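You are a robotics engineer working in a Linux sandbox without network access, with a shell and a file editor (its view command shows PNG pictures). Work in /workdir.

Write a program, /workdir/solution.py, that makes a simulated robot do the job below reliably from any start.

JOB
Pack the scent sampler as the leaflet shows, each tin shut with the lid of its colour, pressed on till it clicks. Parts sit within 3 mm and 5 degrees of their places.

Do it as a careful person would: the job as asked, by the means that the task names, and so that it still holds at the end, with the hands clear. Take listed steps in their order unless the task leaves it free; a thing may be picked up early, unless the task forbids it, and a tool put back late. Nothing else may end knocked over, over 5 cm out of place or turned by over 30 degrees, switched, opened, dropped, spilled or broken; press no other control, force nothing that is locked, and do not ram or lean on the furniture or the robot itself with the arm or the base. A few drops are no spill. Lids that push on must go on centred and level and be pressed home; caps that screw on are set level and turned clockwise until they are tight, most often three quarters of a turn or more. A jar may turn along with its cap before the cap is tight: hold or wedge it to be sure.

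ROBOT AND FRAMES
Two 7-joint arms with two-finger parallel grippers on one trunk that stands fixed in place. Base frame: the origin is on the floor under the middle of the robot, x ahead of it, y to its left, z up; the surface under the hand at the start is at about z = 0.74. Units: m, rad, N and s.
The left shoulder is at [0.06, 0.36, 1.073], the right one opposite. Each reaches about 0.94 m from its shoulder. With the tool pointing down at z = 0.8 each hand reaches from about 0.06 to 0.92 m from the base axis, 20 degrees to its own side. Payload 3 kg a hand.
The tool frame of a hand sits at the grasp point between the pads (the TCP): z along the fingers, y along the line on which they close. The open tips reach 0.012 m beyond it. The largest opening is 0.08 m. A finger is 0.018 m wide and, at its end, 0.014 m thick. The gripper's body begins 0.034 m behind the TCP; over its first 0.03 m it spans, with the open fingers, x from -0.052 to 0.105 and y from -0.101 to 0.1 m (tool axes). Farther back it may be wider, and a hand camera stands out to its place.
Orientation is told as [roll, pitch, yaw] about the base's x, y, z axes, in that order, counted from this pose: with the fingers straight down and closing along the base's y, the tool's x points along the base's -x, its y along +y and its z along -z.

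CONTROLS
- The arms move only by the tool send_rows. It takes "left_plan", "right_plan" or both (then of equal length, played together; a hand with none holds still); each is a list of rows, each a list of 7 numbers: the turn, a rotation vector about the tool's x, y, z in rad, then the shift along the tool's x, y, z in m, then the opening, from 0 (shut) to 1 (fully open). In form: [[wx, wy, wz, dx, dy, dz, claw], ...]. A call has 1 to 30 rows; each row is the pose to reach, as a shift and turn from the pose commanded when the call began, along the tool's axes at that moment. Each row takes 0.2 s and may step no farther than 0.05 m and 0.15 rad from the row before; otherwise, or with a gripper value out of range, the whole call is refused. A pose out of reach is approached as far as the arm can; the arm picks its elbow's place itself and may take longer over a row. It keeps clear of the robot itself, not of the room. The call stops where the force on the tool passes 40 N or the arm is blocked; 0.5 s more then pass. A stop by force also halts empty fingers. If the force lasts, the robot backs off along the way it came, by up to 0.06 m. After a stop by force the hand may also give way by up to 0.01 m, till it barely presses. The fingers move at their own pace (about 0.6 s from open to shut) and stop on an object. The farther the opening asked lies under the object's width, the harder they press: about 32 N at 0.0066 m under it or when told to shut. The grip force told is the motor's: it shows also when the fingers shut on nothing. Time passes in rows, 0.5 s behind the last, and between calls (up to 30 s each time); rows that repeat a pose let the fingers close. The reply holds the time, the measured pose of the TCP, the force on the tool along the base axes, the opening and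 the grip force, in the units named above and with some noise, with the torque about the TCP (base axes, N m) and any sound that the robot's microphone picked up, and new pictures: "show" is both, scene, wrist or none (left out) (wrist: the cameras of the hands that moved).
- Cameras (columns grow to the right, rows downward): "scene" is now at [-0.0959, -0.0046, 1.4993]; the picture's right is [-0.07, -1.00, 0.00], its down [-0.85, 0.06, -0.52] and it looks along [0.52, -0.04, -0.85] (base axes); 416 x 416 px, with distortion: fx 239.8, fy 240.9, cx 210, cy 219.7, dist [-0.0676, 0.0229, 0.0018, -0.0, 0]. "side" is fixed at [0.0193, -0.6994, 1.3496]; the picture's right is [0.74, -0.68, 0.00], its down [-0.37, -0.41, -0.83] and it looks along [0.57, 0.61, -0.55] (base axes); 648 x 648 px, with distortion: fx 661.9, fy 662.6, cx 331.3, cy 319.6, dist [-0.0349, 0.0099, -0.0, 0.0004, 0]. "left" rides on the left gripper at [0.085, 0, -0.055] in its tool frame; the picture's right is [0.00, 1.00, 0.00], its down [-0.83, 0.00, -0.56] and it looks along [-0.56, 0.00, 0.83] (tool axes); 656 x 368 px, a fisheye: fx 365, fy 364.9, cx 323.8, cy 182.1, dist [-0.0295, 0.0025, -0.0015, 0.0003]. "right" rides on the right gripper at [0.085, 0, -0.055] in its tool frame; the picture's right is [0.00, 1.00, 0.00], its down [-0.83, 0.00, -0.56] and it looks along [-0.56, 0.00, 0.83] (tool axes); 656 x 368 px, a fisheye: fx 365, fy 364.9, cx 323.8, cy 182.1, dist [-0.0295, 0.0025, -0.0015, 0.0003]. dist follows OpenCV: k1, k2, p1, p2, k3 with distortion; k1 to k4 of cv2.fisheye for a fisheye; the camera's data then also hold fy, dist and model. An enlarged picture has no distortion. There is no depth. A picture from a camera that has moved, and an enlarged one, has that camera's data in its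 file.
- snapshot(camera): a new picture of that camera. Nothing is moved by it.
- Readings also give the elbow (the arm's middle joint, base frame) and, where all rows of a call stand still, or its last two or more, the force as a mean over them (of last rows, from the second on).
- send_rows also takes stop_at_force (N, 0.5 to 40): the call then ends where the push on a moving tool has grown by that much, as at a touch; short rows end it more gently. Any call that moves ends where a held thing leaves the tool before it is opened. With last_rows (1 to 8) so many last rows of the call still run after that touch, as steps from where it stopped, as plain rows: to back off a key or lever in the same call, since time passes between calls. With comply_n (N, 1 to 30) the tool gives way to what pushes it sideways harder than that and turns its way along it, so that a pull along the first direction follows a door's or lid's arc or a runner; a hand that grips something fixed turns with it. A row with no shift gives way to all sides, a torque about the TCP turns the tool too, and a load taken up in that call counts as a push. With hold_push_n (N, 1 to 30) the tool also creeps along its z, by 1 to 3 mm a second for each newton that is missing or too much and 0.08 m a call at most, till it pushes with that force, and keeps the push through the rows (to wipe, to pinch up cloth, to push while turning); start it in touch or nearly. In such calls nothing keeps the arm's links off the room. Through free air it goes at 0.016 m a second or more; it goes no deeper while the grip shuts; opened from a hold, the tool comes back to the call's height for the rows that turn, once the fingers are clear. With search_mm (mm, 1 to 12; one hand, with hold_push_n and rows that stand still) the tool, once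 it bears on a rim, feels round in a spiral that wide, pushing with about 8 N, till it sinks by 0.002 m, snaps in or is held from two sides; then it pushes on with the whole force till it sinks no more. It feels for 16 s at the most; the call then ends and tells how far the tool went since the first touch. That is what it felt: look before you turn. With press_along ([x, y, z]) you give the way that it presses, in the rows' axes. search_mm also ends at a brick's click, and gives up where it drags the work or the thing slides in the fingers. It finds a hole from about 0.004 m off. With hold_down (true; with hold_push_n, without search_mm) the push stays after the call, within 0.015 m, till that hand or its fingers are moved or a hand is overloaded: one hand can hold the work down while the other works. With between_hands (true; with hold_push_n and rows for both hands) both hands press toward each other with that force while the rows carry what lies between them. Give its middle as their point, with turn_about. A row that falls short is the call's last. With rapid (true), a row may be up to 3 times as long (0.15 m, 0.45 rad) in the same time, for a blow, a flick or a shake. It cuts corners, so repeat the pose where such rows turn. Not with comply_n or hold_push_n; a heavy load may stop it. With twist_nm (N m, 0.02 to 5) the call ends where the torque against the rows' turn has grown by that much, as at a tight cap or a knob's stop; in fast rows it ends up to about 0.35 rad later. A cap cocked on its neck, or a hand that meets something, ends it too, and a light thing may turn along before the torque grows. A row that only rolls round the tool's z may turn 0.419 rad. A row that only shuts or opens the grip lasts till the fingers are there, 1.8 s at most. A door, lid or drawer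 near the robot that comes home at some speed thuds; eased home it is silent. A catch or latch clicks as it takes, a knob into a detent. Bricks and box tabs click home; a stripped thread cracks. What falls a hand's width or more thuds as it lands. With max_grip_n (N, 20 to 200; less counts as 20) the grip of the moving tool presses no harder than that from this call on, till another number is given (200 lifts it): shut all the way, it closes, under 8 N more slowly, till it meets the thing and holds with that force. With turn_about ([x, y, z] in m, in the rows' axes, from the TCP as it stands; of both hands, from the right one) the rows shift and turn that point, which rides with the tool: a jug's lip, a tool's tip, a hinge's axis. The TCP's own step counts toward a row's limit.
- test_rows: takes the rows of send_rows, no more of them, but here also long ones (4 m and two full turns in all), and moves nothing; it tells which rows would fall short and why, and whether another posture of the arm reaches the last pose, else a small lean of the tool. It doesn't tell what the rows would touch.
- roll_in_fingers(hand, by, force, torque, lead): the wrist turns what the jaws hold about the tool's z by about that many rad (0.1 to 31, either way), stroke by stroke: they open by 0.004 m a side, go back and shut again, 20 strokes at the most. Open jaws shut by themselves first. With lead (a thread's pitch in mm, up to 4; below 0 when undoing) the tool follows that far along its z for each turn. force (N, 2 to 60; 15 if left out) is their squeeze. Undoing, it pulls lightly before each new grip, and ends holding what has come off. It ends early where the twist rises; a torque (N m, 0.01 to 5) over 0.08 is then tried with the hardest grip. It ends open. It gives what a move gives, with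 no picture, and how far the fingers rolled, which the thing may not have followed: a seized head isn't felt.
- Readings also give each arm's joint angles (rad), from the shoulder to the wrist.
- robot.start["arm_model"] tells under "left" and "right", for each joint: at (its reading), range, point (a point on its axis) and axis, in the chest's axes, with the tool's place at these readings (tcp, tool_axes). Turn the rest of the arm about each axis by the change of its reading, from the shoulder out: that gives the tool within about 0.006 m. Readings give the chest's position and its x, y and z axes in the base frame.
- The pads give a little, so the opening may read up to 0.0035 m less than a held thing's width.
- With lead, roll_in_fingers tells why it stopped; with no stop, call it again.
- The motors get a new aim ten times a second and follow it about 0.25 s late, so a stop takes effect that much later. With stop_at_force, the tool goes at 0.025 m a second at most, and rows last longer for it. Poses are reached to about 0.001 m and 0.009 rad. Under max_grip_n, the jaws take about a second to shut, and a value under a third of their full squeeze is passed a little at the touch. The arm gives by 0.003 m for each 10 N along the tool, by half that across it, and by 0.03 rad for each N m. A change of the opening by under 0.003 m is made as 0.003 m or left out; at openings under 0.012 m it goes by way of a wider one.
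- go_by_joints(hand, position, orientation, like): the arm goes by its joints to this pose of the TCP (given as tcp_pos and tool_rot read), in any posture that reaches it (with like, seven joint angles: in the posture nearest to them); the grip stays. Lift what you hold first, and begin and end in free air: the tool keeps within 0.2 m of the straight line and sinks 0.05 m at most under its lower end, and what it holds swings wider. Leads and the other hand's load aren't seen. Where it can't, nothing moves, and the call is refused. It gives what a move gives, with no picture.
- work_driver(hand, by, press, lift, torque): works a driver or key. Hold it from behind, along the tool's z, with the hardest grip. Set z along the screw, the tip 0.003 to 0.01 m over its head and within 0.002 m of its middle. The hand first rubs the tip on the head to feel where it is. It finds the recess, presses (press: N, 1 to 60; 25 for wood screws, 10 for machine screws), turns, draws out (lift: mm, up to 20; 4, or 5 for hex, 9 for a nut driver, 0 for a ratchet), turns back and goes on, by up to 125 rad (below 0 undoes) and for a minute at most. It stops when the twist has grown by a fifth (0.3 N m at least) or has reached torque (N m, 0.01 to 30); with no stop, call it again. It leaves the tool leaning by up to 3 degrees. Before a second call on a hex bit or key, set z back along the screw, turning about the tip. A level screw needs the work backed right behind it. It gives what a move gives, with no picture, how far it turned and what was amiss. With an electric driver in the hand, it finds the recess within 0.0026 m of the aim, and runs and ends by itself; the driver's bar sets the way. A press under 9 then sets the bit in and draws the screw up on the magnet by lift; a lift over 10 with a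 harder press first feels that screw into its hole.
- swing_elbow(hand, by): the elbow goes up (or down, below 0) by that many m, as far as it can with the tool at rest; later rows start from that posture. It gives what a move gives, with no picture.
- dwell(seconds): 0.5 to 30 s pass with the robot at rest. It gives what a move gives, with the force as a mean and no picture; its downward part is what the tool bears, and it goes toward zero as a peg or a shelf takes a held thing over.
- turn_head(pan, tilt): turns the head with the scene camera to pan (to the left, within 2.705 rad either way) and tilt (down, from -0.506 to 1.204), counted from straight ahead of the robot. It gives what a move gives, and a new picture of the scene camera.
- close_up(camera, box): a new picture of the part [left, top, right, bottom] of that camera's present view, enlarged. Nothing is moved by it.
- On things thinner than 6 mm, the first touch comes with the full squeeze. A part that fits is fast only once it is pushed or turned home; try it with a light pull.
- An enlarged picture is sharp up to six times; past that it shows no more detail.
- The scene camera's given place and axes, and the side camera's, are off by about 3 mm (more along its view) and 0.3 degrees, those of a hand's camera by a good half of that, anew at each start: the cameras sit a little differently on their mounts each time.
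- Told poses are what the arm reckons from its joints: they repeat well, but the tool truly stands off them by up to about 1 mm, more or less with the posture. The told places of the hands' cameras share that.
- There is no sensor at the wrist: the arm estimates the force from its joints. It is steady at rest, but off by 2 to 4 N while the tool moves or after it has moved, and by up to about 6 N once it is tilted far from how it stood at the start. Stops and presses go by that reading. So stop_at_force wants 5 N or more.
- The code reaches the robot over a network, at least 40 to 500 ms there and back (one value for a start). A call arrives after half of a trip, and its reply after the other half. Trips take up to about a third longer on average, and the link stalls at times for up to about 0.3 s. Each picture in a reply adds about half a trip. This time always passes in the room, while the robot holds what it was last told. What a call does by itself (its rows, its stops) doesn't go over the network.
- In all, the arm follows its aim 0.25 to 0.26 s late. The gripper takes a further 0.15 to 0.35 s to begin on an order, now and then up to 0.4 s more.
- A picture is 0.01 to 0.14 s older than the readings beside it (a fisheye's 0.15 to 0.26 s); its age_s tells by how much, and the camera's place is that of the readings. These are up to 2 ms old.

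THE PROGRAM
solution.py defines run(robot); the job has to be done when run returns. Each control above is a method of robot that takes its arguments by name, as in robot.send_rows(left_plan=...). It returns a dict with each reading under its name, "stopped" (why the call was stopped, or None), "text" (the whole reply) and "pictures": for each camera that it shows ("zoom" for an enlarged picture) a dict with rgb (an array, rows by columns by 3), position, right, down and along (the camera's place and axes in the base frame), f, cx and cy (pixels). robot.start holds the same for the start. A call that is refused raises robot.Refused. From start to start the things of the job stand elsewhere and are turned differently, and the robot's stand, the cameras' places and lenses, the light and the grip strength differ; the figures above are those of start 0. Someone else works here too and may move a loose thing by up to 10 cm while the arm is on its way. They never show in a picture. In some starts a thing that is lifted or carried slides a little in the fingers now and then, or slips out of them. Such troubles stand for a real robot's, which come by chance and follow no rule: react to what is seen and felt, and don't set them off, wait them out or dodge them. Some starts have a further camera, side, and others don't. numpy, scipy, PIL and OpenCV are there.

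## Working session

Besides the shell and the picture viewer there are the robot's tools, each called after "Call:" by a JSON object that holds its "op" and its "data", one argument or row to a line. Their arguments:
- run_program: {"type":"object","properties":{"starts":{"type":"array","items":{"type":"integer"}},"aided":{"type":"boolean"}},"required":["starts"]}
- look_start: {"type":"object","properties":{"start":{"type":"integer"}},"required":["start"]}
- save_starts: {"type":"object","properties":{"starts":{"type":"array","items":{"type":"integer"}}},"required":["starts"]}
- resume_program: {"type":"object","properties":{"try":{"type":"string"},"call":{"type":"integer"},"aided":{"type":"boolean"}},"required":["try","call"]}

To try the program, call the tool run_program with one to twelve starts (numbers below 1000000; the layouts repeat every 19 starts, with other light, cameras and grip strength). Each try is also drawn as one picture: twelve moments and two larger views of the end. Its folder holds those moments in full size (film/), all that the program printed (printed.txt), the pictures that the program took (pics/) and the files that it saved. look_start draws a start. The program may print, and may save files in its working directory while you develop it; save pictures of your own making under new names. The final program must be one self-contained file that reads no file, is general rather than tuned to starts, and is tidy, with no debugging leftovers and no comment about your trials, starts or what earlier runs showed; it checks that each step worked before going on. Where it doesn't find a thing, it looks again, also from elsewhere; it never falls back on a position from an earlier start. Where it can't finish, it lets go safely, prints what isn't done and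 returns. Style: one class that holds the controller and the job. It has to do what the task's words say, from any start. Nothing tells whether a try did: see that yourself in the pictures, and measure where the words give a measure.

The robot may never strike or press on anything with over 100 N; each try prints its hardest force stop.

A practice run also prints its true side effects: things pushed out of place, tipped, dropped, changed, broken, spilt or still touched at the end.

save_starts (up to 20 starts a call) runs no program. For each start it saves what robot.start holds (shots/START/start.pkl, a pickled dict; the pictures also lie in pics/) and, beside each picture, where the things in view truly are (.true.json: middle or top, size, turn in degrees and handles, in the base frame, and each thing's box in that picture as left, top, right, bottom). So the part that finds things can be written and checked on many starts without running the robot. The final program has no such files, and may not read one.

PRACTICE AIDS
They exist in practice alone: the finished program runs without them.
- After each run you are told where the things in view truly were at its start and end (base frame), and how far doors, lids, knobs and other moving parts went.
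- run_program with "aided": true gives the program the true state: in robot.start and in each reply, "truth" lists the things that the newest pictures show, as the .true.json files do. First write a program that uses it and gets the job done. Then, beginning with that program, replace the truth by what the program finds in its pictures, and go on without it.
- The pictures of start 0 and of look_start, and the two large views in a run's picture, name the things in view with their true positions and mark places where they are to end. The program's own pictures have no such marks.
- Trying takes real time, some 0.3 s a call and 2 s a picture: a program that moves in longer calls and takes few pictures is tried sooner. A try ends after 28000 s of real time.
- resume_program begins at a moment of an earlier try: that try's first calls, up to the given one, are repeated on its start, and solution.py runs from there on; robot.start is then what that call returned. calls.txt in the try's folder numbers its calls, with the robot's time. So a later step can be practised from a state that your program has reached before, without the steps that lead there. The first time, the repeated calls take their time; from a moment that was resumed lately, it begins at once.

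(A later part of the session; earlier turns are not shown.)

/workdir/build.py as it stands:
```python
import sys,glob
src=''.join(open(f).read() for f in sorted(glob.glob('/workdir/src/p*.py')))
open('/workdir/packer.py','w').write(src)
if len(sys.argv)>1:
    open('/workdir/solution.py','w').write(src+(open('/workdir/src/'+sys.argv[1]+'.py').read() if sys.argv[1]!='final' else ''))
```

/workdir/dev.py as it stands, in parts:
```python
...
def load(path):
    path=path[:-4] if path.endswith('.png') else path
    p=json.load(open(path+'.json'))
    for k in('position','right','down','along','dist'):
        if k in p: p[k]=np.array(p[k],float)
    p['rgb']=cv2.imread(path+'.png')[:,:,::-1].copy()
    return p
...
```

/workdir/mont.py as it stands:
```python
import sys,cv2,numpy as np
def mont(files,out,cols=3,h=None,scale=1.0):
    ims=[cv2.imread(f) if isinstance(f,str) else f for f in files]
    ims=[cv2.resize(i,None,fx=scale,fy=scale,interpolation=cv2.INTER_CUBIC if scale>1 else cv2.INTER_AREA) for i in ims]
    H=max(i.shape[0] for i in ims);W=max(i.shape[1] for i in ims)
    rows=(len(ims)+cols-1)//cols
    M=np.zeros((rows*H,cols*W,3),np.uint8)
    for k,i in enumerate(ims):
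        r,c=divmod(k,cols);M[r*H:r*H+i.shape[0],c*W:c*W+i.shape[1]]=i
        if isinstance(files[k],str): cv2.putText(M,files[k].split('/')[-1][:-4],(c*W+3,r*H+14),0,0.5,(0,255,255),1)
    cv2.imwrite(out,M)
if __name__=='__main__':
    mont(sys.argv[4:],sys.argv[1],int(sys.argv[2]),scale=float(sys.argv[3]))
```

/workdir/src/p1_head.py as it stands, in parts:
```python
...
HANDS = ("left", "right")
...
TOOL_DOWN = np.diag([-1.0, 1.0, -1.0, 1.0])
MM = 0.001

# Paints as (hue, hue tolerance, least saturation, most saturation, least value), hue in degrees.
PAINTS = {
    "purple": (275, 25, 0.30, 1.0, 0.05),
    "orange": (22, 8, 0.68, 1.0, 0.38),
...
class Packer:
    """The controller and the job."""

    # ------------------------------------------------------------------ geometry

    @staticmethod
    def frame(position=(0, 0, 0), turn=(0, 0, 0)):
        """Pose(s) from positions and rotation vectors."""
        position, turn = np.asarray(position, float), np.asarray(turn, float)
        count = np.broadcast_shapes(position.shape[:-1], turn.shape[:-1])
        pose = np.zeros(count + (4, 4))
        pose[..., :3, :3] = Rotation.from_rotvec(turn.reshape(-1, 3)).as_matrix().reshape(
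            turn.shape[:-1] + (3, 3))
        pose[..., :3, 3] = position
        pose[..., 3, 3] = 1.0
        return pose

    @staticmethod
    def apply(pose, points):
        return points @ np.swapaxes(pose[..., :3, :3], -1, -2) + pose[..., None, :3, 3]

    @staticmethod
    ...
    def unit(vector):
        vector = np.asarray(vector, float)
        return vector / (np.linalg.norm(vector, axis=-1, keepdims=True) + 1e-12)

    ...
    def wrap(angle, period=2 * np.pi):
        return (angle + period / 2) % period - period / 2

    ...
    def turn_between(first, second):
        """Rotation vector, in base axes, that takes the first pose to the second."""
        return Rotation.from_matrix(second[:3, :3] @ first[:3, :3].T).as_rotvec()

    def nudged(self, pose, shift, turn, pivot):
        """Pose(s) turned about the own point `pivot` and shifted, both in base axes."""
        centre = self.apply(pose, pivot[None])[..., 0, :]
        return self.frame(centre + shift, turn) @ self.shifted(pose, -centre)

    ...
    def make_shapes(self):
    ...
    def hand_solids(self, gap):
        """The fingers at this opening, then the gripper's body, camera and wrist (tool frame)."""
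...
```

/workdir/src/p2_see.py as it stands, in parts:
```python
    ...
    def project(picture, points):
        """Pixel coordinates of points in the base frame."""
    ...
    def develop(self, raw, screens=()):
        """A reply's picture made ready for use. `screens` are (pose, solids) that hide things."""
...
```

```bash
cd /workdir; cat > src/p3_move.py <<'EOF'

    # ------------------------------------------------------------------ arms

    def call(self, control, **arguments):
        """Runs a control and keeps its readings."""
        self.readings = getattr(self.robot, control)(**arguments)
        return self.readings

    def tool(self, hand):
        """The measured pose of a hand's TCP."""
        turn = Rotation.from_euler("xyz", self.readings[hand + "_tool_rot"]).as_rotvec()
        return self.frame(self.readings[hand + "_tcp_pos"], turn) @ TOOL_DOWN

    def gap(self, hand):
        return self.readings[hand + "_finger_gap"]

    def joints(self, hand):
        return np.array(self.readings[hand + "_joint angles"], float)

    def kinematics(self, hand, joints):
        """Tool poses and Jacobians for rows of joint angles."""
        model, chest = self.robot.start["arm_model"][hand], self.robot.start["chest position"]
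        chain, lines = self.frame(np.tile(chest, (len(joints), 1))), []
        for k, (point, axis) in enumerate(zip(np.array(model["point"]), self.unit(model["axis"]))):
            lines.append((self.apply(chain, point[None])[:, 0], chain[:, :3, :3] @ axis))
            turn = (joints[:, k] - model["at"][k])[:, None] * axis
            chain = chain @ self.frame(point, turn) @ self.frame(-point)
        turn = Rotation.from_matrix(np.transpose(model["tool_axes"])).as_rotvec()
        tool = chain @ self.frame(model["tcp"], turn)
        return tool, np.stack([np.hstack([np.cross(axis, tool[:, :3, 3] - point), axis])
                               for point, axis in lines], -1)

    def solve(self, hand, poses):
        """Joint angles for tool poses, and whether each is reached with room to spare."""
        low, high = (np.array(self.robot.start["arm_model"][hand]["range"]) + [0.15, -0.15]).T
        low[3] = LEAST_ELBOW_BEND
        joints = np.tile(USUAL_POSTURE, (len(poses), 1))
        ease = np.array([1.0, 1.0, 0.3, 1.0, 0.6, 1.0, 3.0])
        for _ in range(30):
            tool, rates = self.kinematics(hand, joints)
            miss = np.hstack([poses[:, :3, 3] - tool[:, :3, 3], 0.3 * Rotation.from_matrix(
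                poses[:, :3, :3] @ np.swapaxes(tool[:, :3, :3], 1, 2)).as_rotvec()])
            rates[:, 3:] *= 0.3
            eased = np.swapaxes(rates * ease, 1, 2)
            step = (eased @ np.linalg.solve(rates @ eased + 2e-4 * np.eye(6), miss[..., None]))[..., 0]
            joints = joints + step / np.maximum(1, 2 * np.abs(step).max(1, keepdims=True))
            joints[:, :6] = np.clip(joints[:, :6], low[:6], high[:6])
        middle = (low[6] + high[6]) / 2
        joints[:, 6] = middle + self.wrap(joints[:, 6] - middle)
        return joints, ((np.abs(miss).max(1) < MM) & (joints[:, 6] > low[6])
                        & (joints[:, 6] < high[6]))

    def between(self, first, second, share):
        """The pose(s) that lie this share of the way from the first to the second."""
        share = np.asarray(share, float)[..., None]
        return self.nudged(first, share * (second[:3, 3] - first[:3, 3]),
                           share * self.turn_between(first, second), np.zeros(3))

    def move(self, hand, *poses, gap=None, pace=0.03, rests=0, **options):
        """Moves a hand through the poses, `pace` metres a row. Returns why it stopped, if it did."""
        if gap is not None:
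            self.claws[hand] = float(np.clip(gap / WIDEST_GAP, 0, 1))
        rows, last = [], self.aims[hand]
        for pose in poses:
            length = max(np.linalg.norm(pose[:3, 3] - last[:3, 3]) / pace,
                         np.linalg.norm(self.turn_between(last, pose)) / 0.12)
            steps = np.ones(int(np.ceil(length)) + 1)
            steps[[0, -1]] = 0.5
            rows += list(self.between(last, pose, np.cumsum(steps) / steps.sum()))
            last = pose
        rows += [last] * (rests if rows else max(1, rests))
        for first in range(0, len(rows), 16):
            chunk = np.array(rows[first:first + 16])
            steps = np.linalg.inv(self.aims[hand]) @ chunk
            plan = np.column_stack([Rotation.from_matrix(steps[:, :3, :3]).as_rotvec(),
                                    steps[:, :3, 3], np.full(len(chunk), self.claws[hand])])
            stopped = self.call("send_rows", **{hand + "_plan": plan.tolist()}, **options)["stopped"]
            self.note_aim(hand, chunk[-1], bool(stopped) or "hold_push_n" in options)
            if stopped:
                return stopped
        return None

    def note_aim(self, hand, aim, cut_short):
        """Keeps the pose last commanded, which is steadier than the measured one, in step."""
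        tool = self.tool(hand)
        shift, turn = aim[:3, 3] - tool[:3, 3], self.turn_between(tool, aim)
        if np.linalg.norm(shift) > 3 * MM or cut_short:
            shift = np.where(np.abs(shift) < MM, shift, 0)
        if np.linalg.norm(turn) > 0.03:
            turn = np.zeros(3)
        self.aims[hand] = self.nudged(tool, shift, turn, np.zeros(3))

    def winding(self, hand, pose):
        """Poses on a straight line to `pose` that roll the wrist the way round that it can go."""
        start, now = self.aims[hand], self.joints(hand)
        joints = self.solve(hand, pose[None])[0][0]
        if abs(joints[6] - now[6]) < 1.2:
            return [pose]
        poses = []
        for share in (1 / 3, 2 / 3):
            midway = self.between(start, pose, share)
            along = self.unit(start[:3, 2] * (1 - share) + pose[:3, 2] * share)
            hint = self.kinematics(hand, (now + (joints - now) * share)[None])[0][0, :3, 0]
            across = self.unit(np.cross(along, hint))
            midway[:3, :3] = np.column_stack([np.cross(across, along), across, along])
            poses.append(midway)
        return poses + [pose]

    # ------------------------------------------------------------------ cameras

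    def viewing(self, eye, target, heading=0.0):
        """The tool pose that puts its camera at `eye`, facing `target`, fingers toward `heading`."""
        along = self.unit(np.subtract(target, eye))
        right = self.unit(np.cross([np.cos(heading), np.sin(heading), 0], along))
        camera = self.frame(eye)
        camera[:3, :3] = np.column_stack([right, np.cross(along, right), along])
        return camera @ np.linalg.inv(self.mount)

    def screens_of_hands(self):
        return [(self.tool(hand), self.hand_solids(self.gap(hand))) for hand in HANDS]

    def glance(self, hand):
        """The whole view of a hand's camera."""
        raw = self.call("snapshot", camera=hand)["pictures"][hand]
        return self.develop(raw, self.screens_of_hands())

    def zoom(self, hand, points, least=45):
        """An enlarged view of the points, as far as the hand's camera sees them."""
        lens, camera = self.lenses[hand], self.tool(hand) @ self.mount
        lens.position, lens.axes = camera[:3, 3], camera[:3, :3]
        spots = np.clip(self.project(lens, np.asarray(points, float)), 0, lens.size)
        half = int(np.clip(np.ptp(spots, axis=0).max() / 2 + 12, least, lens.size[1] // 2))
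        middle = np.clip((spots.min(0) + spots.max(0)) / 2, half, lens.size - half).astype(int)
        box = [*(middle - half).tolist(), *(middle + half).tolist()]
        raw = self.call("close_up", camera=hand, box=box)["pictures"]["zoom"]
        return self.develop(raw, self.screens_of_hands())
EOF
python - <<'EOF'
import re
s=open('/workdir/src/p1_head.py').read()
s=s.replace('MM = 0.001\n','MM = 0.001\nWIDEST_GAP = 0.08\nUSUAL_POSTURE = np.array([0.3, 0.3, 0.0, 2.0, 0.0, 0.8, -0.8])\nLEAST_ELBOW_BEND = 0.75\n')
s=s.replace('''    """The controller and the job."""
''','''    """The controller and the job."""

    def __init__(self, robot):
        self.robot, self.readings = robot, robot.start
        self.random = np.random.default_rng(0)
        self.shapes = self.make_shapes()
        self.aims = {hand: self.tool(hand) for hand in HANDS}
        self.claws = {hand: 1.0 for hand in HANDS}
        self.lenses = {hand: self.develop(robot.start["pictures"][hand]) for hand in HANDS}
        camera = self.frame(self.lenses["left"].position)
        camera[:3, :3] = Rotation.from_matrix(self.lenses["left"].axes).as_matrix()
        self.mount = np.linalg.inv(self.tool("left")) @ camera
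''')
open('/workdir/src/p1_head.py','w').write(s)
EOF
cat > src/collect.py <<'EOF'

def run(robot):
    import pickle
    P=Packer(robot); T={}
    def note():
        for t in P.readings.get('truth') or []: T[(t['name'],tuple(t['centre']))]=t
    note()
    for hand,y in (('left',0.17),('right',-0.30)):
        pose=P.viewing([0.52,y,1.16],[0.62,y,0.75])
        P.move(hand,*P.winding(hand,pose),gap=0.08,rests=1)
        q,ok=P.solve(hand,pose[None]); print(hand,ok,np.round(q[0]-P.joints(hand),2)) if hand=='left' and 0 else None
    for hand in HANDS:
        P.glance(hand); note()
        for box in ([30,0,398,368],[258,0,626,368]):
            P.call('close_up',camera=hand,box=box); note()
    pickle.dump(list(T.values()),open('truth.pkl','wb'))
EOF
python build.py collect; cat >> dev.py <<'EOF'
from types import SimpleNamespace as NS
def mk(s=0):
    import packer
    return packer.Packer(NS(start=pickle.load(open(f'shots/{s}/start.pkl','rb'))))
EOF
python -c "
from dev import *
import time
P=mk(3); np.set_printoptions(precision=3,suppress=True)
print(P.mount)
for h in ('left','right'):
    print(P.kinematics(h,P.joints(h)[None])[0][0]-P.tool(h)); print(P.solve(h,P.tool(h)[None]),P.joints(h))
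    v=P.viewing([0.52,0.17,1.16],[0.62,0.17,0.75]); print(v,P.solve(h,v[None]))
xs=np.arange(0.78,0.9,0.01); poses=P.frame(np.c_[xs,0*xs+0.36,0*xs+0.8])@np.diag([-1,1,-1,1.]); t=time.time(); print(P.solve('left',poses),time.time()-t)
"
```

```text
[[ 0.001 -0.828 -0.561  0.084]
 [ 1.     0.001  0.     0.001]
 [ 0.001 -0.561  0.828 -0.055]
 [ 0.     0.     0.     1.   ]]
[[ 0.     0.001 -0.001 -0.   ]
 [ 0.001 -0.     0.    -0.   ]
 [ 0.001  0.     0.    -0.   ]
 [ 0.     0.     0.     0.   ]]
(array([[ 0.125, -0.397, -0.061,  2.496, -0.027,  1.042,  0.083]]), array([ True])) [ 0.037 -0.396  0.023  2.496  0.01   1.042  0.052]
[[-0.937  0.001 -0.349  0.58 ]
 [ 0.001  1.     0.001  0.169]
 [ 0.349  0.    -0.937  1.079]
 [ 0.     0.     0.     1.   ]] (array([[ 0.323,  0.226, -0.012,  1.712,  0.109,  1.546,  0.288]]), array([ True]))
[[ 0.     0.003 -0.    -0.   ]
 [ 0.003 -0.     0.001 -0.001]
 [ 0.     0.001  0.     0.   ]
 [ 0.     0.     0.     0.   ]]
(array([[ 0.419,  0.232,  0.004,  1.785, -0.001,  1.124,  0.424]]), array([ True])) [ 0.326  0.232  0.105  1.787 -0.026  1.124  0.442]
[[-0.937  0.001 -0.349  0.58 ]
 [ 0.001  1.     0.001  0.169]
 [ 0.349  0.    -0.937  1.079]
 [ 0.     0.     0.     1.   ]] (array([[0.666, 0.932, 0.154, 0.75 , 0.127, 1.933, 0.802]]), array([False]))
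(array([[ 0.053,  0.882, -0.067,  1.446,  0.071,  0.816, -0.038],
       [ 0.051,  0.915, -0.067,  1.385,  0.071,  0.844, -0.037],
       [ 0.049,  0.949, -0.067,  1.32 ,  0.071,  0.875, -0.036],
       [ 0.047,  0.987, -0.067,  1.25 ,  0.071,  0.907, -0.034],
       [ 0.044,  1.028, -0.067,  1.173,  0.071,  0.943, -0.032],
       [ 0.041,  1.073, -0.067,  1.087,  0.071,  0.983, -0.03 ],
       [ 0.038,  1.126, -0.067,  0.988,  0.07 ,  1.029, -0.027],
       [ 0.033,  1.192, -0.066,  0.866,  0.07 ,  1.085, -0.024],
       [ 0.026,  1.279, -0.063,  0.75 ,  0.066,  1.16 , -0.019],
       [ 0.02 ,  1.336, -0.057,  0.75 ,  0.059,  1.217, -0.014],
       [ 0.012,  1.462, -0.054,  0.75 ,  0.057,  1.308, -0.009],
       [ 0.008,  1.523, -0.052,  0.75 ,  0.054,  1.371, -0.005]]), array([ True,  True,  True,  True,  True,  True,  True,  True, False,
       False, False, False])) 0.018588781356811523
```

Call:
{"op": "run_program", "data": {
  "starts": [19,20,21,22,23,24,25,26,27,28],
  "aided": true
}}

```text
start 19: the program crashed; ended at 4 s after 3 calls; force stops 0; side effects: none; picture: runs/009_start19/film.png
truly, at the start (base frame, m): sampler case middle [0.565, -0.092, 0.767], turned -90.0 degrees; long divider middle [0.493, -0.362, 0.769], turned -90.0 degrees; short divider middle [0.413, -0.362, 0.769], turned -90.0 degrees; short divider middle [0.453, -0.362, 0.769], turned -90.0 degrees; pink tin middle [0.512, 0.251, 0.77], turned -113.0 degrees; green tin middle [0.538, 0.168, 0.77], turned -90.0 degrees; orange tin middle [0.645, 0.267, 0.77], turned -14.0 degrees; purple tin middle [0.641, 0.181, 0.77], turned 151.0 degrees; match pot middle [0.486, 0.077, 0.772], turned 1.0 degrees; snuffer bell middle [0.603, 0.062, 0.772],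 turned 163.0 degrees; case cover middle [0.62, -0.312, 0.787], turned 80.0 degrees; pink lid middle [0.39, 0.08, 0.757], turned 139.0 degrees; green lid middle [0.433, 0.258, 0.757], turned -90.0 degrees; orange lid middle [0.433, 0.003, 0.757], turned -90.0 degrees; purple lid middle [0.433, 0.173, 0.757], turned -90.0 degrees; divider stand middle [0.453, -0.362, 0.758], turned -90.0 degrees
truly, at the end (base frame, m): sampler case middle [0.565, -0.092, 0.767], turned -90.0 degrees; long divider middle [0.493, -0.362, 0.769], turned -90.0 degrees; short divider middle [0.413, -0.362, 0.769], turned -90.0 degrees; short divider middle [0.453, -0.362, 0.769], turned -90.0 degrees; pink tin middle [0.512, 0.251, 0.77], turned -113.0 degrees; green tin middle [0.538, 0.168, 0.77], turned -90.0 degrees; orange tin middle [0.645, 0.267, 0.77], turned -14.0 degrees; purple tin middle [0.641, 0.181, 0.77], turned 151.0 degrees; match pot middle [0.486, 0.077, 0.772], turned 1.0 degrees; snuffer bell middle [0.603, 0.062, 0.772], turned 163.0 degrees; case cover middle [0.62, -0.312, 0.787], turned 80.0 degrees; pink lid middle [0.39, 0.08, 0.757], turned 139.0 degrees; green lid middle [0.433, 0.258, 0.757], turned -90.0 degrees; orange lid middle [0.433, 0.003, 0.757], turned -90.0 degrees; purple lid middle [0.433, 0.173, 0.757], turned -90.0 degrees; divider stand middle [0.453, -0.362, 0.758], turned -90.0 degrees
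Traceback (most recent call last):
  File "solution.py", line 745, in run
    P.glance(hand); note()
    ~~~~~~~~^^^^^^
  File "solution.py", line 721, in glance
    return self.develop(raw, self.screens_of_hands())
                             ~~~~~~~~~~~~~~~~~~~~~^^
  File "solution.py", line 716, in screens_of_hands
    return [(self.tool(hand), self.hand_solids(self.gap(hand))) for hand in HANDS]
             ~~~~~~~~~^^^^^^
  File "solution.py", line 607, in tool
    turn = Rotation.from_euler("xyz", self.readings[hand + "_tool_rot"]).as_rotvec()
                                      ~~~~~~~~~~~~~^^^^^^^^^^^^^^^^^^^^
KeyError: 'left_tool_rot'

start 20: the program crashed; ended at 4 s after 3 calls; force stops 0; side effects: none; picture: runs/009_start20/film.png
truly, at the start (base frame, m): sampler case middle [0.571, -0.076, 0.767], turned -180.0 degrees; long divider middle [0.543, -0.312, 0.769], turned -90.0 degrees; short divider middle [0.463, -0.312, 0.769], turned -90.0 degrees; short divider middle [0.503, -0.312, 0.769], turned -90.0 degrees; pink tin middle [0.588, 0.303, 0.77], turned -90.0 degrees; green tin middle [0.588, 0.218, 0.77], turned -90.0 degrees; orange tin middle [0.694, 0.305, 0.77], turned 134.0 degrees; purple tin middle [0.691, 0.218, 0.77], turned -94.0 degrees; match pot middle [0.62, 0.117, 0.772], turned -88.0 degrees; snuffer bell middle [0.711, 0.111, 0.772], turned 176.0 degrees; case cover middle [0.733, -0.387, 0.785], turned 102.0 degrees; pink lid middle [0.526, 0.138, 0.757], turned -90.0 degrees; green lid middle [0.483, 0.308, 0.757], turned -90.0 degrees; orange lid middle [0.523, 0.054, 0.757], turned 156.0 degrees; purple lid middle [0.483, 0.223, 0.757], turned -90.0 degrees; divider stand middle [0.503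, -0.312, 0.758], turned -90.0 degrees
truly, at the end (base frame, m): sampler case middle [0.571, -0.076, 0.767], turned -180.0 degrees; long divider middle [0.543, -0.312, 0.769], turned -90.0 degrees; short divider middle [0.463, -0.312, 0.769], turned -90.0 degrees; short divider middle [0.503, -0.312, 0.769], turned -90.0 degrees; pink tin middle [0.588, 0.303, 0.77], turned -90.0 degrees; green tin middle [0.588, 0.218, 0.77], turned -90.0 degrees; orange tin middle [0.694, 0.305, 0.77], turned 134.0 degrees; purple tin middle [0.691, 0.218, 0.77], turned -94.0 degrees; match pot middle [0.62, 0.117, 0.772], turned -88.0 degrees; snuffer bell middle [0.711, 0.111, 0.772], turned 176.0 degrees; case cover middle [0.733, -0.387, 0.785], turned 102.0 degrees; pink lid middle [0.526, 0.138, 0.757], turned -90.0 degrees; green lid middle [0.483, 0.308, 0.757], turned -90.0 degrees; orange lid middle [0.523, 0.054, 0.757], turned 156.0 degrees; purple lid middle [0.483, 0.223, 0.757], turned -90.0 degrees; divider stand middle [0.503, -0.312, 0.758], turned -90.0 degrees
Traceback (most recent call last):
  File "solution.py", line 745, in run
    P.glance(hand); note()
    ~~~~~~~~^^^^^^
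  File "solution.py", line 721, in glance
    return self.develop(raw, self.screens_of_hands())
                             ~~~~~~~~~~~~~~~~~~~~~^^
  File "solution.py", line 716, in screens_of_hands
    return [(self.tool(hand), self.hand_solids(self.gap(hand))) for hand in HANDS]
             ~~~~~~~~~^^^^^^
  File "solution.py", line 607, in tool
    turn = Rotation.from_euler("xyz", self.readings[hand + "_tool_rot"]).as_rotvec()
                                      ~~~~~~~~~~~~~^^^^^^^^^^^^^^^^^^^^
KeyError: 'left_tool_rot'

start 21: the program crashed; ended at 5 s after 3 calls; force stops 0; side effects: none; picture: runs/009_start21/film.png
truly, at the start (base frame, m): sampler case middle [0.665, -0.092, 0.767], turned -90.0 degrees; long divider middle [0.593, -0.362, 0.769], turned -90.0 degrees; short divider middle [0.513, -0.362, 0.769], turned -90.0 degrees; short divider middle [0.553, -0.362, 0.769], turned -90.0 degrees; pink tin middle [0.792, 0.184, 0.77], turned -45.0 degrees; green tin middle [0.668, 0.145, 0.77], turned 16.0 degrees; orange tin middle [0.713, 0.273, 0.77], turned 140.0 degrees; purple tin middle [0.81, 0.271, 0.766], turned -117.0 degrees; match pot middle [0.614, 0.072, 0.772], turned 167.0 degrees; snuffer bell middle [0.704, 0.066, 0.772], turned -57.0 degrees; case cover middle [0.708, -0.372, 0.787], turned -90.0 degrees; pink lid middle [0.533, 0.088, 0.757], turned -90.0 degrees; green lid middle [0.501, 0.262, 0.757], turned -2.0 degrees; orange lid middle [0.501, 0.005, 0.757], turned 24.0 degrees; purple lid middle [0.533, 0.173, 0.757], turned -90.0 degrees; sampler board middle [0.633, -0.092, 0.746], turned -90.0 degrees
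truly, at the end (base frame, m): sampler case middle [0.665, -0.092, 0.767], turned -90.0 degrees; long divider middle [0.593, -0.362, 0.769], turned -90.0 degrees; short divider middle [0.513, -0.362, 0.769], turned -90.0 degrees; short divider middle [0.553, -0.362, 0.769], turned -90.0 degrees; pink tin middle [0.792, 0.184, 0.77], turned -45.0 degrees; green tin middle [0.668, 0.145, 0.77], turned 16.0 degrees; orange tin middle [0.713, 0.273, 0.77], turned 140.0 degrees; purple tin middle [0.81, 0.271, 0.766], turned -117.0 degrees; match pot middle [0.614, 0.072, 0.772], turned 167.0 degrees; snuffer bell middle [0.704, 0.066, 0.772], turned -57.0 degrees; case cover middle [0.708, -0.372, 0.787], turned -90.0 degrees; pink lid middle [0.533, 0.088, 0.757], turned -90.0 degrees; green lid middle [0.501, 0.262, 0.757], turned -2.0 degrees; orange lid middle [0.501, 0.005, 0.757], turned 24.0 degrees; purple lid middle [0.533, 0.173, 0.757], turned -90.0 degrees; divider stand middle [0.553, -0.362, 0.758], turned -90.0 degrees
Traceback (most recent call last):
  File "solution.py", line 745, in run
    P.glance(hand); note()
    ~~~~~~~~^^^^^^
  File "solution.py", line 721, in glance
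    return self.develop(raw, self.screens_of_hands())
                             ~~~~~~~~~~~~~~~~~~~~~^^
  File "solution.py", line 716, in screens_of_hands
    return [(self.tool(hand), self.hand_solids(self.gap(hand))) for hand in HANDS]
             ~~~~~~~~~^^^^^^
  File "solution.py", line 607, in tool
    turn = Rotation.from_euler("xyz", self.readings[hand + "_tool_rot"]).as_rotvec()
                                      ~~~~~~~~~~~~~^^^^^^^^^^^^^^^^^^^^
KeyError: 'left_tool_rot'

start 22: the program crashed; ended at 5 s after 3 calls; force stops 0; side effects: none; picture: runs/009_start22/film.png
truly, at the start (base frame, m): sampler case middle [0.602, -0.013, 0.767], turned 80.0 degrees; long divider middle [0.497, -0.257, 0.769], turned -90.0 degrees; short divider middle [0.417, -0.257, 0.769], turned -90.0 degrees; short divider middle [0.457, -0.257, 0.769], turned -90.0 degrees; pink tin middle [0.508, 0.359, 0.77], turned -163.0 degrees; green tin middle [0.539, 0.273, 0.77], turned -90.0 degrees; orange tin middle [0.667, 0.343, 0.77], turned -39.0 degrees; purple tin middle [0.65, 0.251, 0.77], turned 77.0 degrees; match pot middle [0.539, 0.183, 0.772], turned -90.0 degrees; snuffer bell middle [0.617, 0.175, 0.772], turned -123.0 degrees; case cover middle [0.612, -0.266, 0.787], turned -90.0 degrees; pink lid middle [0.434, 0.193, 0.757], turned -90.0 degrees; green lid middle [0.419, 0.357, 0.757], turned -46.0 degrees; orange lid middle [0.435, 0.108, 0.757], turned -90.0 degrees; purple lid middle [0.434, 0.278, 0.757], turned -90.0 degrees; sampler leaflet middle [0.854, -0.009, 0.873], turned -87.0 degrees
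truly, at the end (base frame, m): sampler case middle [0.602, -0.013, 0.767], turned 80.0 degrees; long divider middle [0.497, -0.257, 0.769], turned -90.0 degrees; short divider middle [0.417, -0.257, 0.769], turned -90.0 degrees; short divider middle [0.457, -0.257, 0.769], turned -90.0 degrees; pink tin middle [0.508, 0.359, 0.77], turned -163.0 degrees; green tin middle [0.539, 0.273, 0.77], turned -90.0 degrees; orange tin middle [0.667, 0.343, 0.77], turned -39.0 degrees; purple tin middle [0.65, 0.251, 0.77], turned 77.0 degrees; match pot middle [0.539, 0.183, 0.772], turned -90.0 degrees; snuffer bell middle [0.617, 0.175, 0.772], turned -123.0 degrees; case cover middle [0.612, -0.266, 0.787], turned -90.0 degrees; pink lid middle [0.434, 0.193, 0.757], turned -90.0 degrees; green lid middle [0.419, 0.357, 0.757], turned -46.0 degrees; orange lid middle [0.435, 0.108, 0.757], turned -90.0 degrees; purple lid middle [0.434, 0.278, 0.757], turned -90.0 degrees; divider stand middle [0.457, -0.257, 0.758], turned -90.0 degrees
Traceback (most recent call last):
  File "solution.py", line 745, in run
    P.glance(hand); note()
    ~~~~~~~~^^^^^^
  File "solution.py", line 721, in glance
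    return self.develop(raw, self.screens_of_hands())
                             ~~~~~~~~~~~~~~~~~~~~~^^
  File "solution.py", line 716, in screens_of_hands
    return [(self.tool(hand), self.hand_solids(self.gap(hand))) for hand in HANDS]
             ~~~~~~~~~^^^^^^
  File "solution.py", line 607, in tool
    turn = Rotation.from_euler("xyz", self.readings[hand + "_tool_rot"]).as_rotvec()
                                      ~~~~~~~~~~~~~^^^^^^^^^^^^^^^^^^^^
KeyError: 'left_tool_rot'

start 23: the program crashed; ended at 5 s after 3 calls; force stops 0; side effects: none; picture: runs/009_start23/film.png
truly, at the start (base frame, m): sampler case middle [0.679, -0.072, 0.767], turned -2.0 degrees; long divider middle [0.643, -0.312, 0.769], turned -90.0 degrees; short divider middle [0.563, -0.312, 0.769], turned -90.0 degrees; short divider middle [0.603, -0.312, 0.769], turned -90.0 degrees; pink tin middle [0.861, 0.254, 0.766], turned -26.0 degrees; green tin middle [0.673, 0.22, 0.77], turned -171.0 degrees; orange tin middle [0.778, 0.303, 0.77], turned -90.0 degrees; purple tin middle [0.778, 0.218, 0.77], turned -90.0 degrees; match pot middle [0.677, 0.072, 0.772], turned -19.0 degrees; snuffer bell middle [0.76, 0.094, 0.772], turned -80.0 degrees; case cover middle [0.758, -0.322, 0.787], turned -90.0 degrees; pink lid middle [0.583, 0.138, 0.757], turned -90.0 degrees; green lid middle [0.583, 0.308, 0.757], turned -90.0 degrees; orange lid middle [0.583, 0.053, 0.757], turned -90.0 degrees; purple lid middle [0.583, 0.223, 0.757], turned -90.0 degrees; divider stand middle [0.603, -0.312, 0.758], turned -90.0 degrees
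truly, at the end (base frame, m): sampler case middle [0.679, -0.072, 0.767], turned -2.0 degrees; long divider middle [0.643, -0.312, 0.769], turned -90.0 degrees; short divider middle [0.563, -0.312, 0.769], turned -90.0 degrees; short divider middle [0.603, -0.312, 0.769], turned -90.0 degrees; pink tin middle [0.861, 0.254, 0.766], turned -26.0 degrees; green tin middle [0.673, 0.22, 0.77], turned -171.0 degrees; orange tin middle [0.778, 0.303, 0.77], turned -90.0 degrees; purple tin middle [0.778, 0.218, 0.77], turned -90.0 degrees; match pot middle [0.677, 0.072, 0.772], turned -19.0 degrees; snuffer bell middle [0.76, 0.094, 0.772], turned -80.0 degrees; case cover middle [0.758, -0.322, 0.787], turned -90.0 degrees; pink lid middle [0.583, 0.138, 0.757], turned -90.0 degrees; green lid middle [0.583, 0.308, 0.757], turned -90.0 degrees; orange lid middle [0.583, 0.053, 0.757], turned -90.0 degrees; purple lid middle [0.583, 0.223, 0.757], turned -90.0 degrees; divider stand middle [0.603, -0.312, 0.758], turned -90.0 degrees
Traceback (most recent call last):
  File "solution.py", line 745, in run
    P.glance(hand); note()
    ~~~~~~~~^^^^^^
  File "solution.py", line 721, in glance
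    return self.develop(raw, self.screens_of_hands())
                             ~~~~~~~~~~~~~~~~~~~~~^^
  File "solution.py", line 716, in screens_of_hands
    return [(self.tool(hand), self.hand_solids(self.gap(hand))) for hand in HANDS]
             ~~~~~~~~~^^^^^^
  File "solution.py", line 607, in tool
    turn = Rotation.from_euler("xyz", self.readings[hand + "_tool_rot"]).as_rotvec()
                                      ~~~~~~~~~~~~~^^^^^^^^^^^^^^^^^^^^
KeyError: 'left_tool_rot'

start 24: the program crashed; ended at 5 s after 3 calls; force stops 0; side effects: none; picture: runs/009_start24/film.png
truly, at the start (base frame, m): sampler case middle [0.565, -0.092, 0.767], turned -90.0 degrees; long divider middle [0.493, -0.362, 0.769], turned -90.0 degrees; short divider middle [0.413, -0.362, 0.769], turned -90.0 degrees; short divider middle [0.453, -0.362, 0.769], turned -90.0 degrees; pink tin middle [0.714, 0.269, 0.765], turned -106.0 degrees; green tin middle [0.547, 0.152, 0.77], turned -76.0 degrees; orange tin middle [0.628, 0.253, 0.77], turned -90.0 degrees; purple tin middle [0.67, 0.054, 0.77], turned 136.0 degrees; match pot middle [0.543, 0.243, 0.772], turned -26.0 degrees; snuffer bell middle [0.584, 0.081, 0.772], turned -169.0 degrees; case cover middle [0.608, -0.372, 0.787], turned -90.0 degrees; pink lid middle [0.433, 0.088, 0.757], turned -90.0 degrees; green lid middle [0.398, 0.25, 0.757], turned 123.0 degrees; orange lid middle [0.433, 0.003, 0.757], turned -90.0 degrees; purple lid middle [0.433, 0.173, 0.757], turned -90.0 degrees; sampler board middle [0.533, -0.092, 0.746], turned -90.0 degrees
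truly, at the end (base frame, m): sampler case middle [0.565, -0.092, 0.767], turned -90.0 degrees; long divider middle [0.493, -0.362, 0.769], turned -90.0 degrees; short divider middle [0.413, -0.362, 0.769], turned -90.0 degrees; short divider middle [0.453, -0.362, 0.769], turned -90.0 degrees; pink tin middle [0.714, 0.269, 0.765], turned -106.0 degrees; green tin middle [0.547, 0.152, 0.77], turned -76.0 degrees; orange tin middle [0.628, 0.253, 0.77], turned -90.0 degrees; purple tin middle [0.67, 0.054, 0.77], turned 136.0 degrees; match pot middle [0.543, 0.243, 0.772], turned -26.0 degrees; snuffer bell middle [0.584, 0.081, 0.772], turned -169.0 degrees; case cover middle [0.608, -0.372, 0.787], turned -90.0 degrees; pink lid middle [0.433, 0.088, 0.757], turned -90.0 degrees; green lid middle [0.398, 0.25, 0.757], turned 123.0 degrees; orange lid middle [0.433, 0.003, 0.757], turned -90.0 degrees; purple lid middle [0.433, 0.173, 0.757], turned -90.0 degrees; divider stand middle [0.453, -0.362, 0.758], turned -90.0 degrees
Traceback (most recent call last):
  File "solution.py", line 745, in run
    P.glance(hand); note()
    ~~~~~~~~^^^^^^
  File "solution.py", line 721, in glance
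    return self.develop(raw, self.screens_of_hands())
                             ~~~~~~~~~~~~~~~~~~~~~^^
  File "solution.py", line 716, in screens_of_hands
    return [(self.tool(hand), self.hand_solids(self.gap(hand))) for hand in HANDS]
             ~~~~~~~~~^^^^^^
  File "solution.py", line 607, in tool
    turn = Rotation.from_euler("xyz", self.readings[hand + "_tool_rot"]).as_rotvec()
                                      ~~~~~~~~~~~~~^^^^^^^^^^^^^^^^^^^^
KeyError: 'left_tool_rot'

start 25: the program crashed; ended at 4 s after 3 calls; force stops 0; side effects: none; picture: runs/009_start25/film.png
truly, at the start (base frame, m): sampler case middle [0.746, -0.177, 0.767], turned -89.0 degrees; long divider middle [0.643, -0.462, 0.769], turned -90.0 degrees; short divider middle [0.563, -0.462, 0.769], turned -90.0 degrees; short divider middle [0.603, -0.462, 0.769], turned -90.0 degrees; pink tin middle [0.688, 0.153, 0.77], turned -90.0 degrees; green tin middle [0.688, 0.068, 0.77], turned -90.0 degrees; orange tin middle [0.816, 0.153, 0.77], turned -44.0 degrees; purple tin middle [0.807, 0.05, 0.77], turned 8.0 degrees; match pot middle [0.688, -0.022, 0.772], turned -90.0 degrees; snuffer bell middle [0.778, -0.022, 0.772], turned -90.0 degrees; case cover middle [0.758, -0.472, 0.787], turned -90.0 degrees; pink lid middle [0.583, -0.012, 0.757], turned -90.0 degrees; green lid middle [0.583, 0.158, 0.757], turned -90.0 degrees; orange lid middle [0.541, -0.093, 0.757], turned -4.0 degrees; purple lid middle [0.607, 0.069, 0.757], turned -26.0 degrees; sampler board middle [0.683, -0.192, 0.746], turned -90.0 degrees
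truly, at the end (base frame, m): sampler case middle [0.746, -0.177, 0.767], turned -89.0 degrees; long divider middle [0.643, -0.462, 0.769], turned -90.0 degrees; short divider middle [0.563, -0.462, 0.769], turned -90.0 degrees; short divider middle [0.603, -0.462, 0.769], turned -90.0 degrees; pink tin middle [0.688, 0.153, 0.77], turned -90.0 degrees; green tin middle [0.688, 0.068, 0.77], turned -90.0 degrees; orange tin middle [0.816, 0.153, 0.77], turned -44.0 degrees; purple tin middle [0.807, 0.05, 0.77], turned 8.0 degrees; match pot middle [0.688, -0.022, 0.772], turned -90.0 degrees; snuffer bell middle [0.778, -0.022, 0.772], turned -90.0 degrees; case cover middle [0.758, -0.472, 0.787], turned -90.0 degrees; pink lid middle [0.583, -0.012, 0.757], turned -90.0 degrees; green lid middle [0.583, 0.158, 0.757], turned -90.0 degrees; orange lid middle [0.541, -0.093, 0.757], turned -4.0 degrees; purple lid middle [0.607, 0.069, 0.757], turned -26.0 degrees; divider stand middle [0.603, -0.462, 0.758], turned -90.0 degrees
Traceback (most recent call last):
  File "solution.py", line 745, in run
    P.glance(hand); note()
    ~~~~~~~~^^^^^^
  File "solution.py", line 721, in glance
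    return self.develop(raw, self.screens_of_hands())
                             ~~~~~~~~~~~~~~~~~~~~~^^
  File "solution.py", line 716, in screens_of_hands
    return [(self.tool(hand), self.hand_solids(self.gap(hand))) for hand in HANDS]
             ~~~~~~~~~^^^^^^
  File "solution.py", line 607, in tool
    turn = Rotation.from_euler("xyz", self.readings[hand + "_tool_rot"]).as_rotvec()
                                      ~~~~~~~~~~~~~^^^^^^^^^^^^^^^^^^^^
KeyError: 'left_tool_rot'

start 26: the program crashed; ended at 6 s after 3 calls; force stops 0; side effects: none; picture: runs/009_start26/film.png
truly, at the start (base frame, m): sampler case middle [0.615, -0.042, 0.767], turned -90.0 degrees; long divider middle [0.543, -0.312, 0.769], turned -90.0 degrees; short divider middle [0.463, -0.312, 0.769], turned -90.0 degrees; short divider middle [0.503, -0.312, 0.769], turned -90.0 degrees; pink tin middle [0.588, 0.303, 0.77], turned -90.0 degrees; green tin middle [0.588, 0.218, 0.77], turned -90.0 degrees; orange tin middle [0.678, 0.303, 0.77], turned -90.0 degrees; purple tin middle [0.704, 0.206, 0.77], turned 120.0 degrees; match pot middle [0.569, 0.112, 0.772], turned 57.0 degrees; snuffer bell middle [0.678, 0.128, 0.772], turned -90.0 degrees; case cover middle [0.74, -0.363, 0.787], turned 164.0 degrees; pink lid middle [0.483, 0.138, 0.757], turned -90.0 degrees; green lid middle [0.483, 0.308, 0.757], turned -90.0 degrees; orange lid middle [0.483, 0.053, 0.757], turned -90.0 degrees; purple lid middle [0.447, 0.224, 0.757], turned -148.0 degrees; divider stand middle [0.503, -0.312, 0.758], turned -90.0 degrees
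truly, at the end (base frame, m): sampler case middle [0.615, -0.042, 0.767], turned -90.0 degrees; long divider middle [0.543, -0.312, 0.769], turned -90.0 degrees; short divider middle [0.463, -0.312, 0.769], turned -90.0 degrees; short divider middle [0.503, -0.312, 0.769], turned -90.0 degrees; pink tin middle [0.588, 0.303, 0.77], turned -90.0 degrees; green tin middle [0.588, 0.218, 0.77], turned -90.0 degrees; orange tin middle [0.678, 0.303, 0.77], turned -90.0 degrees; purple tin middle [0.704, 0.206, 0.77], turned 120.0 degrees; match pot middle [0.569, 0.112, 0.772], turned 57.0 degrees; snuffer bell middle [0.678, 0.128, 0.772], turned -90.0 degrees; case cover middle [0.74, -0.363, 0.787], turned 164.0 degrees; pink lid middle [0.483, 0.138, 0.757], turned -90.0 degrees; green lid middle [0.483, 0.308, 0.757], turned -90.0 degrees; orange lid middle [0.483, 0.053, 0.757], turned -90.0 degrees; purple lid middle [0.447, 0.224, 0.757], turned -148.0 degrees; divider stand middle [0.503, -0.312, 0.758], turned -90.0 degrees
Traceback (most recent call last):
  File "solution.py", line 745, in run
    P.glance(hand); note()
    ~~~~~~~~^^^^^^
  File "solution.py", line 721, in glance
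    return self.develop(raw, self.screens_of_hands())
                             ~~~~~~~~~~~~~~~~~~~~~^^
  File "solution.py", line 716, in screens_of_hands
    return [(self.tool(hand), self.hand_solids(self.gap(hand))) for hand in HANDS]
             ~~~~~~~~~^^^^^^
  File "solution.py", line 607, in tool
    turn = Rotation.from_euler("xyz", self.readings[hand + "_tool_rot"]).as_rotvec()
                                      ~~~~~~~~~~~~~^^^^^^^^^^^^^^^^^^^^
KeyError: 'left_tool_rot'

start 27: the program crashed; ended at 5 s after 3 calls; force stops 0; side effects: none; picture: runs/009_start27/film.png
truly, at the start (base frame, m): sampler case middle [0.565, -0.092, 0.767], turned -90.0 degrees; long divider middle [0.493, -0.362, 0.769], turned -90.0 degrees; short divider middle [0.413, -0.362, 0.769], turned -90.0 degrees; short divider middle [0.453, -0.362, 0.769], turned -90.0 degrees; pink tin middle [0.538, 0.253, 0.77], turned -90.0 degrees; green tin middle [0.538, 0.168, 0.77], turned -90.0 degrees; orange tin middle [0.677, 0.259, 0.77], turned -69.0 degrees; purple tin middle [0.656, 0.146, 0.77], turned 104.0 degrees; match pot middle [0.559, 0.096, 0.772], turned 8.0 degrees; snuffer bell middle [0.628, 0.078, 0.772], turned -90.0 degrees; case cover middle [0.67, -0.443, 0.785], turned 15.0 degrees; pink lid middle [0.433, 0.088, 0.757], turned -90.0 degrees; green lid middle [0.435, 0.271, 0.757], turned 77.0 degrees; orange lid middle [0.419, 0.008, 0.757], turned -30.0 degrees; purple lid middle [0.433, 0.173, 0.757], turned -90.0 degrees; sampler board middle [0.533, -0.092, 0.746], turned -90.0 degrees
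truly, at the end (base frame, m): sampler case middle [0.565, -0.092, 0.767], turned -90.0 degrees; long divider middle [0.493, -0.362, 0.769], turned -90.0 degrees; short divider middle [0.413, -0.362, 0.769], turned -90.0 degrees; short divider middle [0.453, -0.362, 0.769], turned -90.0 degrees; pink tin middle [0.538, 0.253, 0.77], turned -90.0 degrees; green tin middle [0.538, 0.168, 0.77], turned -90.0 degrees; orange tin middle [0.677, 0.259, 0.77], turned -69.0 degrees; purple tin middle [0.656, 0.146, 0.77], turned 104.0 degrees; match pot middle [0.559, 0.096, 0.772], turned 8.0 degrees; snuffer bell middle [0.628, 0.078, 0.772], turned -90.0 degrees; case cover middle [0.67, -0.443, 0.785], turned 15.0 degrees; pink lid middle [0.433, 0.088, 0.757], turned -90.0 degrees; green lid middle [0.435, 0.271, 0.757], turned 77.0 degrees; orange lid middle [0.419, 0.008, 0.757], turned -30.0 degrees; purple lid middle [0.433, 0.173, 0.757], turned -90.0 degrees; divider stand middle [0.453, -0.362, 0.758], turned -90.0 degrees
Traceback (most recent call last):
  File "solution.py", line 745, in run
    P.glance(hand); note()
    ~~~~~~~~^^^^^^
  File "solution.py", line 721, in glance
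    return self.develop(raw, self.screens_of_hands())
                             ~~~~~~~~~~~~~~~~~~~~~^^
  File "solution.py", line 716, in screens_of_hands
    return [(self.tool(hand), self.hand_solids(self.gap(hand))) for hand in HANDS]
             ~~~~~~~~~^^^^^^
  File "solution.py", line 607, in tool
    turn = Rotation.from_euler("xyz", self.readings[hand + "_tool_rot"]).as_rotvec()
                                      ~~~~~~~~~~~~~^^^^^^^^^^^^^^^^^^^^
KeyError: 'left_tool_rot'

start 28: the program crashed; ended at 4 s after 3 calls; force stops 0; side effects: none; picture: runs/009_start28/film.png
truly, at the start (base frame, m): sampler case middle [0.688, -0.2, 0.767], turned -74.0 degrees; long divider middle [0.593, -0.462, 0.769], turned -90.0 degrees; short divider middle [0.513, -0.462, 0.769], turned -90.0 degrees; short divider middle [0.553, -0.462, 0.769], turned -90.0 degrees; pink tin middle [0.638, 0.153, 0.77], turned -90.0 degrees; green tin middle [0.649, 0.066, 0.77], turned -36.0 degrees; orange tin middle [0.728, 0.153, 0.77], turned -90.0 degrees; purple tin middle [0.728, 0.068, 0.77], turned -90.0 degrees; match pot middle [0.795, 0.082, 0.772], turned -81.0 degrees; snuffer bell middle [0.778, -0.023, 0.772], turned 89.0 degrees; case cover middle [0.711, -0.523, 0.787], turned 82.0 degrees; pink lid middle [0.637, -0.034, 0.757], turned -75.0 degrees; green lid middle [0.527, 0.127, 0.757], turned 35.0 degrees; orange lid middle [0.533, -0.097, 0.757], turned -90.0 degrees; purple lid middle [0.545, 0.001, 0.757], turned 133.0 degrees; sampler board middle [0.633, -0.192, 0.746], turned -90.0 degrees
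truly, at the end (base frame, m): sampler case middle [0.688, -0.2, 0.767], turned -74.0 degrees; long divider middle [0.593, -0.462, 0.769], turned -90.0 degrees; short divider middle [0.513, -0.462, 0.769], turned -90.0 degrees; short divider middle [0.553, -0.462, 0.769], turned -90.0 degrees; pink tin middle [0.638, 0.153, 0.77], turned -90.0 degrees; green tin middle [0.649, 0.066, 0.77], turned -36.0 degrees; orange tin middle [0.728, 0.153, 0.77], turned -90.0 degrees; purple tin middle [0.728, 0.068, 0.77], turned -90.0 degrees; match pot middle [0.795, 0.082, 0.772], turned -81.0 degrees; snuffer bell middle [0.778, -0.023, 0.772], turned 89.0 degrees; case cover middle [0.711, -0.523, 0.787], turned 82.0 degrees; pink lid middle [0.637, -0.034, 0.757], turned -75.0 degrees; green lid middle [0.527, 0.127, 0.757], turned 35.0 degrees; orange lid middle [0.533, -0.097, 0.757], turned -90.0 degrees; purple lid middle [0.545, 0.001, 0.757], turned 133.0 degrees; sampler board middle [0.633, -0.192, 0.746], turned -90.0 degrees
Traceback (most recent call last):
  File "solution.py", line 745, in run
    P.glance(hand); note()
    ~~~~~~~~^^^^^^
  File "solution.py", line 721, in glance
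    return self.develop(raw, self.screens_of_hands())
                             ~~~~~~~~~~~~~~~~~~~~~^^
  File "solution.py", line 716, in screens_of_hands
    return [(self.tool(hand), self.hand_solids(self.gap(hand))) for hand in HANDS]
             ~~~~~~~~~^^^^^^
  File "solution.py", line 607, in tool
    turn = Rotation.from_euler("xyz", self.readings[hand + "_tool_rot"]).as_rotvec()
                                      ~~~~~~~~~~~~~^^^^^^^^^^^^^^^^^^^^
KeyError: 'left_tool_rot'
```

```bash
cd /workdir; python - <<'EOF'
s=open('src/p3_move.py').read()
s=s.replace('''        self.readings = getattr(self.robot, control)(**arguments)
        return self.readings
''','''        reply = getattr(self.robot, control)(**arguments)
        self.readings = {**self.readings, **reply}
        return reply
''')
open('src/p3_move.py','w').write(s)
EOF
python build.py collect
```

```text
(no output)
```

Call:
{"op": "run_program", "data": {
  "starts": [21],
  "aided": true
}}

```text
start 21: the program ran to its end; ended at 7 s after 8 calls; force stops 0; side effects: none; picture: runs/010_start21/film.png
truly, at the start (base frame, m): sampler case middle [0.665, -0.092, 0.767], turned -90.0 degrees; long divider middle [0.593, -0.362, 0.769], turned -90.0 degrees; short divider middle [0.513, -0.362, 0.769], turned -90.0 degrees; short divider middle [0.553, -0.362, 0.769], turned -90.0 degrees; pink tin middle [0.792, 0.184, 0.77], turned -45.0 degrees; green tin middle [0.668, 0.145, 0.77], turned 16.0 degrees; orange tin middle [0.713, 0.273, 0.77], turned 140.0 degrees; purple tin middle [0.81, 0.271, 0.766], turned -117.0 degrees; match pot middle [0.614, 0.072, 0.772], turned 167.0 degrees; snuffer bell middle [0.704, 0.066, 0.772], turned -57.0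 degrees; case cover middle [0.708, -0.372, 0.787], turned -90.0 degrees; pink lid middle [0.533, 0.088, 0.757], turned -90.0 degrees; green lid middle [0.501, 0.262, 0.757], turned -2.0 degrees; orange lid middle [0.501, 0.005, 0.757], turned 24.0 degrees; purple lid middle [0.533, 0.173, 0.757], turned -90.0 degrees; sampler board middle [0.633, -0.092, 0.746], turned -90.0 degrees
truly, at the end (base frame, m): sampler case middle [0.665, -0.092, 0.767], turned -90.0 degrees; long divider middle [0.593, -0.362, 0.769], turned -90.0 degrees; short divider middle [0.513, -0.362, 0.769], turned -90.0 degrees; short divider middle [0.553, -0.362, 0.769], turned -90.0 degrees; pink tin middle [0.792, 0.184, 0.77], turned -45.0 degrees; green tin middle [0.668, 0.145, 0.77], turned 16.0 degrees; orange tin middle [0.713, 0.273, 0.77], turned 140.0 degrees; purple tin middle [0.81, 0.271, 0.766], turned -117.0 degrees; match pot middle [0.614, 0.072, 0.772], turned 167.0 degrees; snuffer bell middle [0.704, 0.066, 0.772], turned -57.0 degrees; case cover middle [0.708, -0.372, 0.787], turned -90.0 degrees; pink lid middle [0.533, 0.088, 0.757], turned -90.0 degrees; green lid middle [0.501, 0.262, 0.757], turned -2.0 degrees; orange lid middle [0.501, 0.005, 0.757], turned 24.0 degrees; purple lid middle [0.533, 0.173, 0.757], turned -90.0 degrees; divider stand middle [0.553, -0.362, 0.758], turned -90.0 degrees
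```

```bash
cd /workdir; ls runs/010_start21 runs/010_start21/pics; python mont.py v/a.png 2 1.0 runs/010_start21/pics/00[3-9]*.png
```

```text
runs/010_start21:
calls.txt
film
film.png
pics
printed.txt
solution.py
truth.pkl

runs/010_start21/pics:
000_left.json
000_left.png
000_right.json
000_right.png
000_scene.json
000_scene.png
000_side.json
000_side.png
003_left.json
003_left.png
004_zoom.json
004_zoom.png
006_zoom.json
006_zoom.png
007_right.json
007_right.png
008_zoom.json
008_zoom.png
009_zoom.json
009_zoom.png
```

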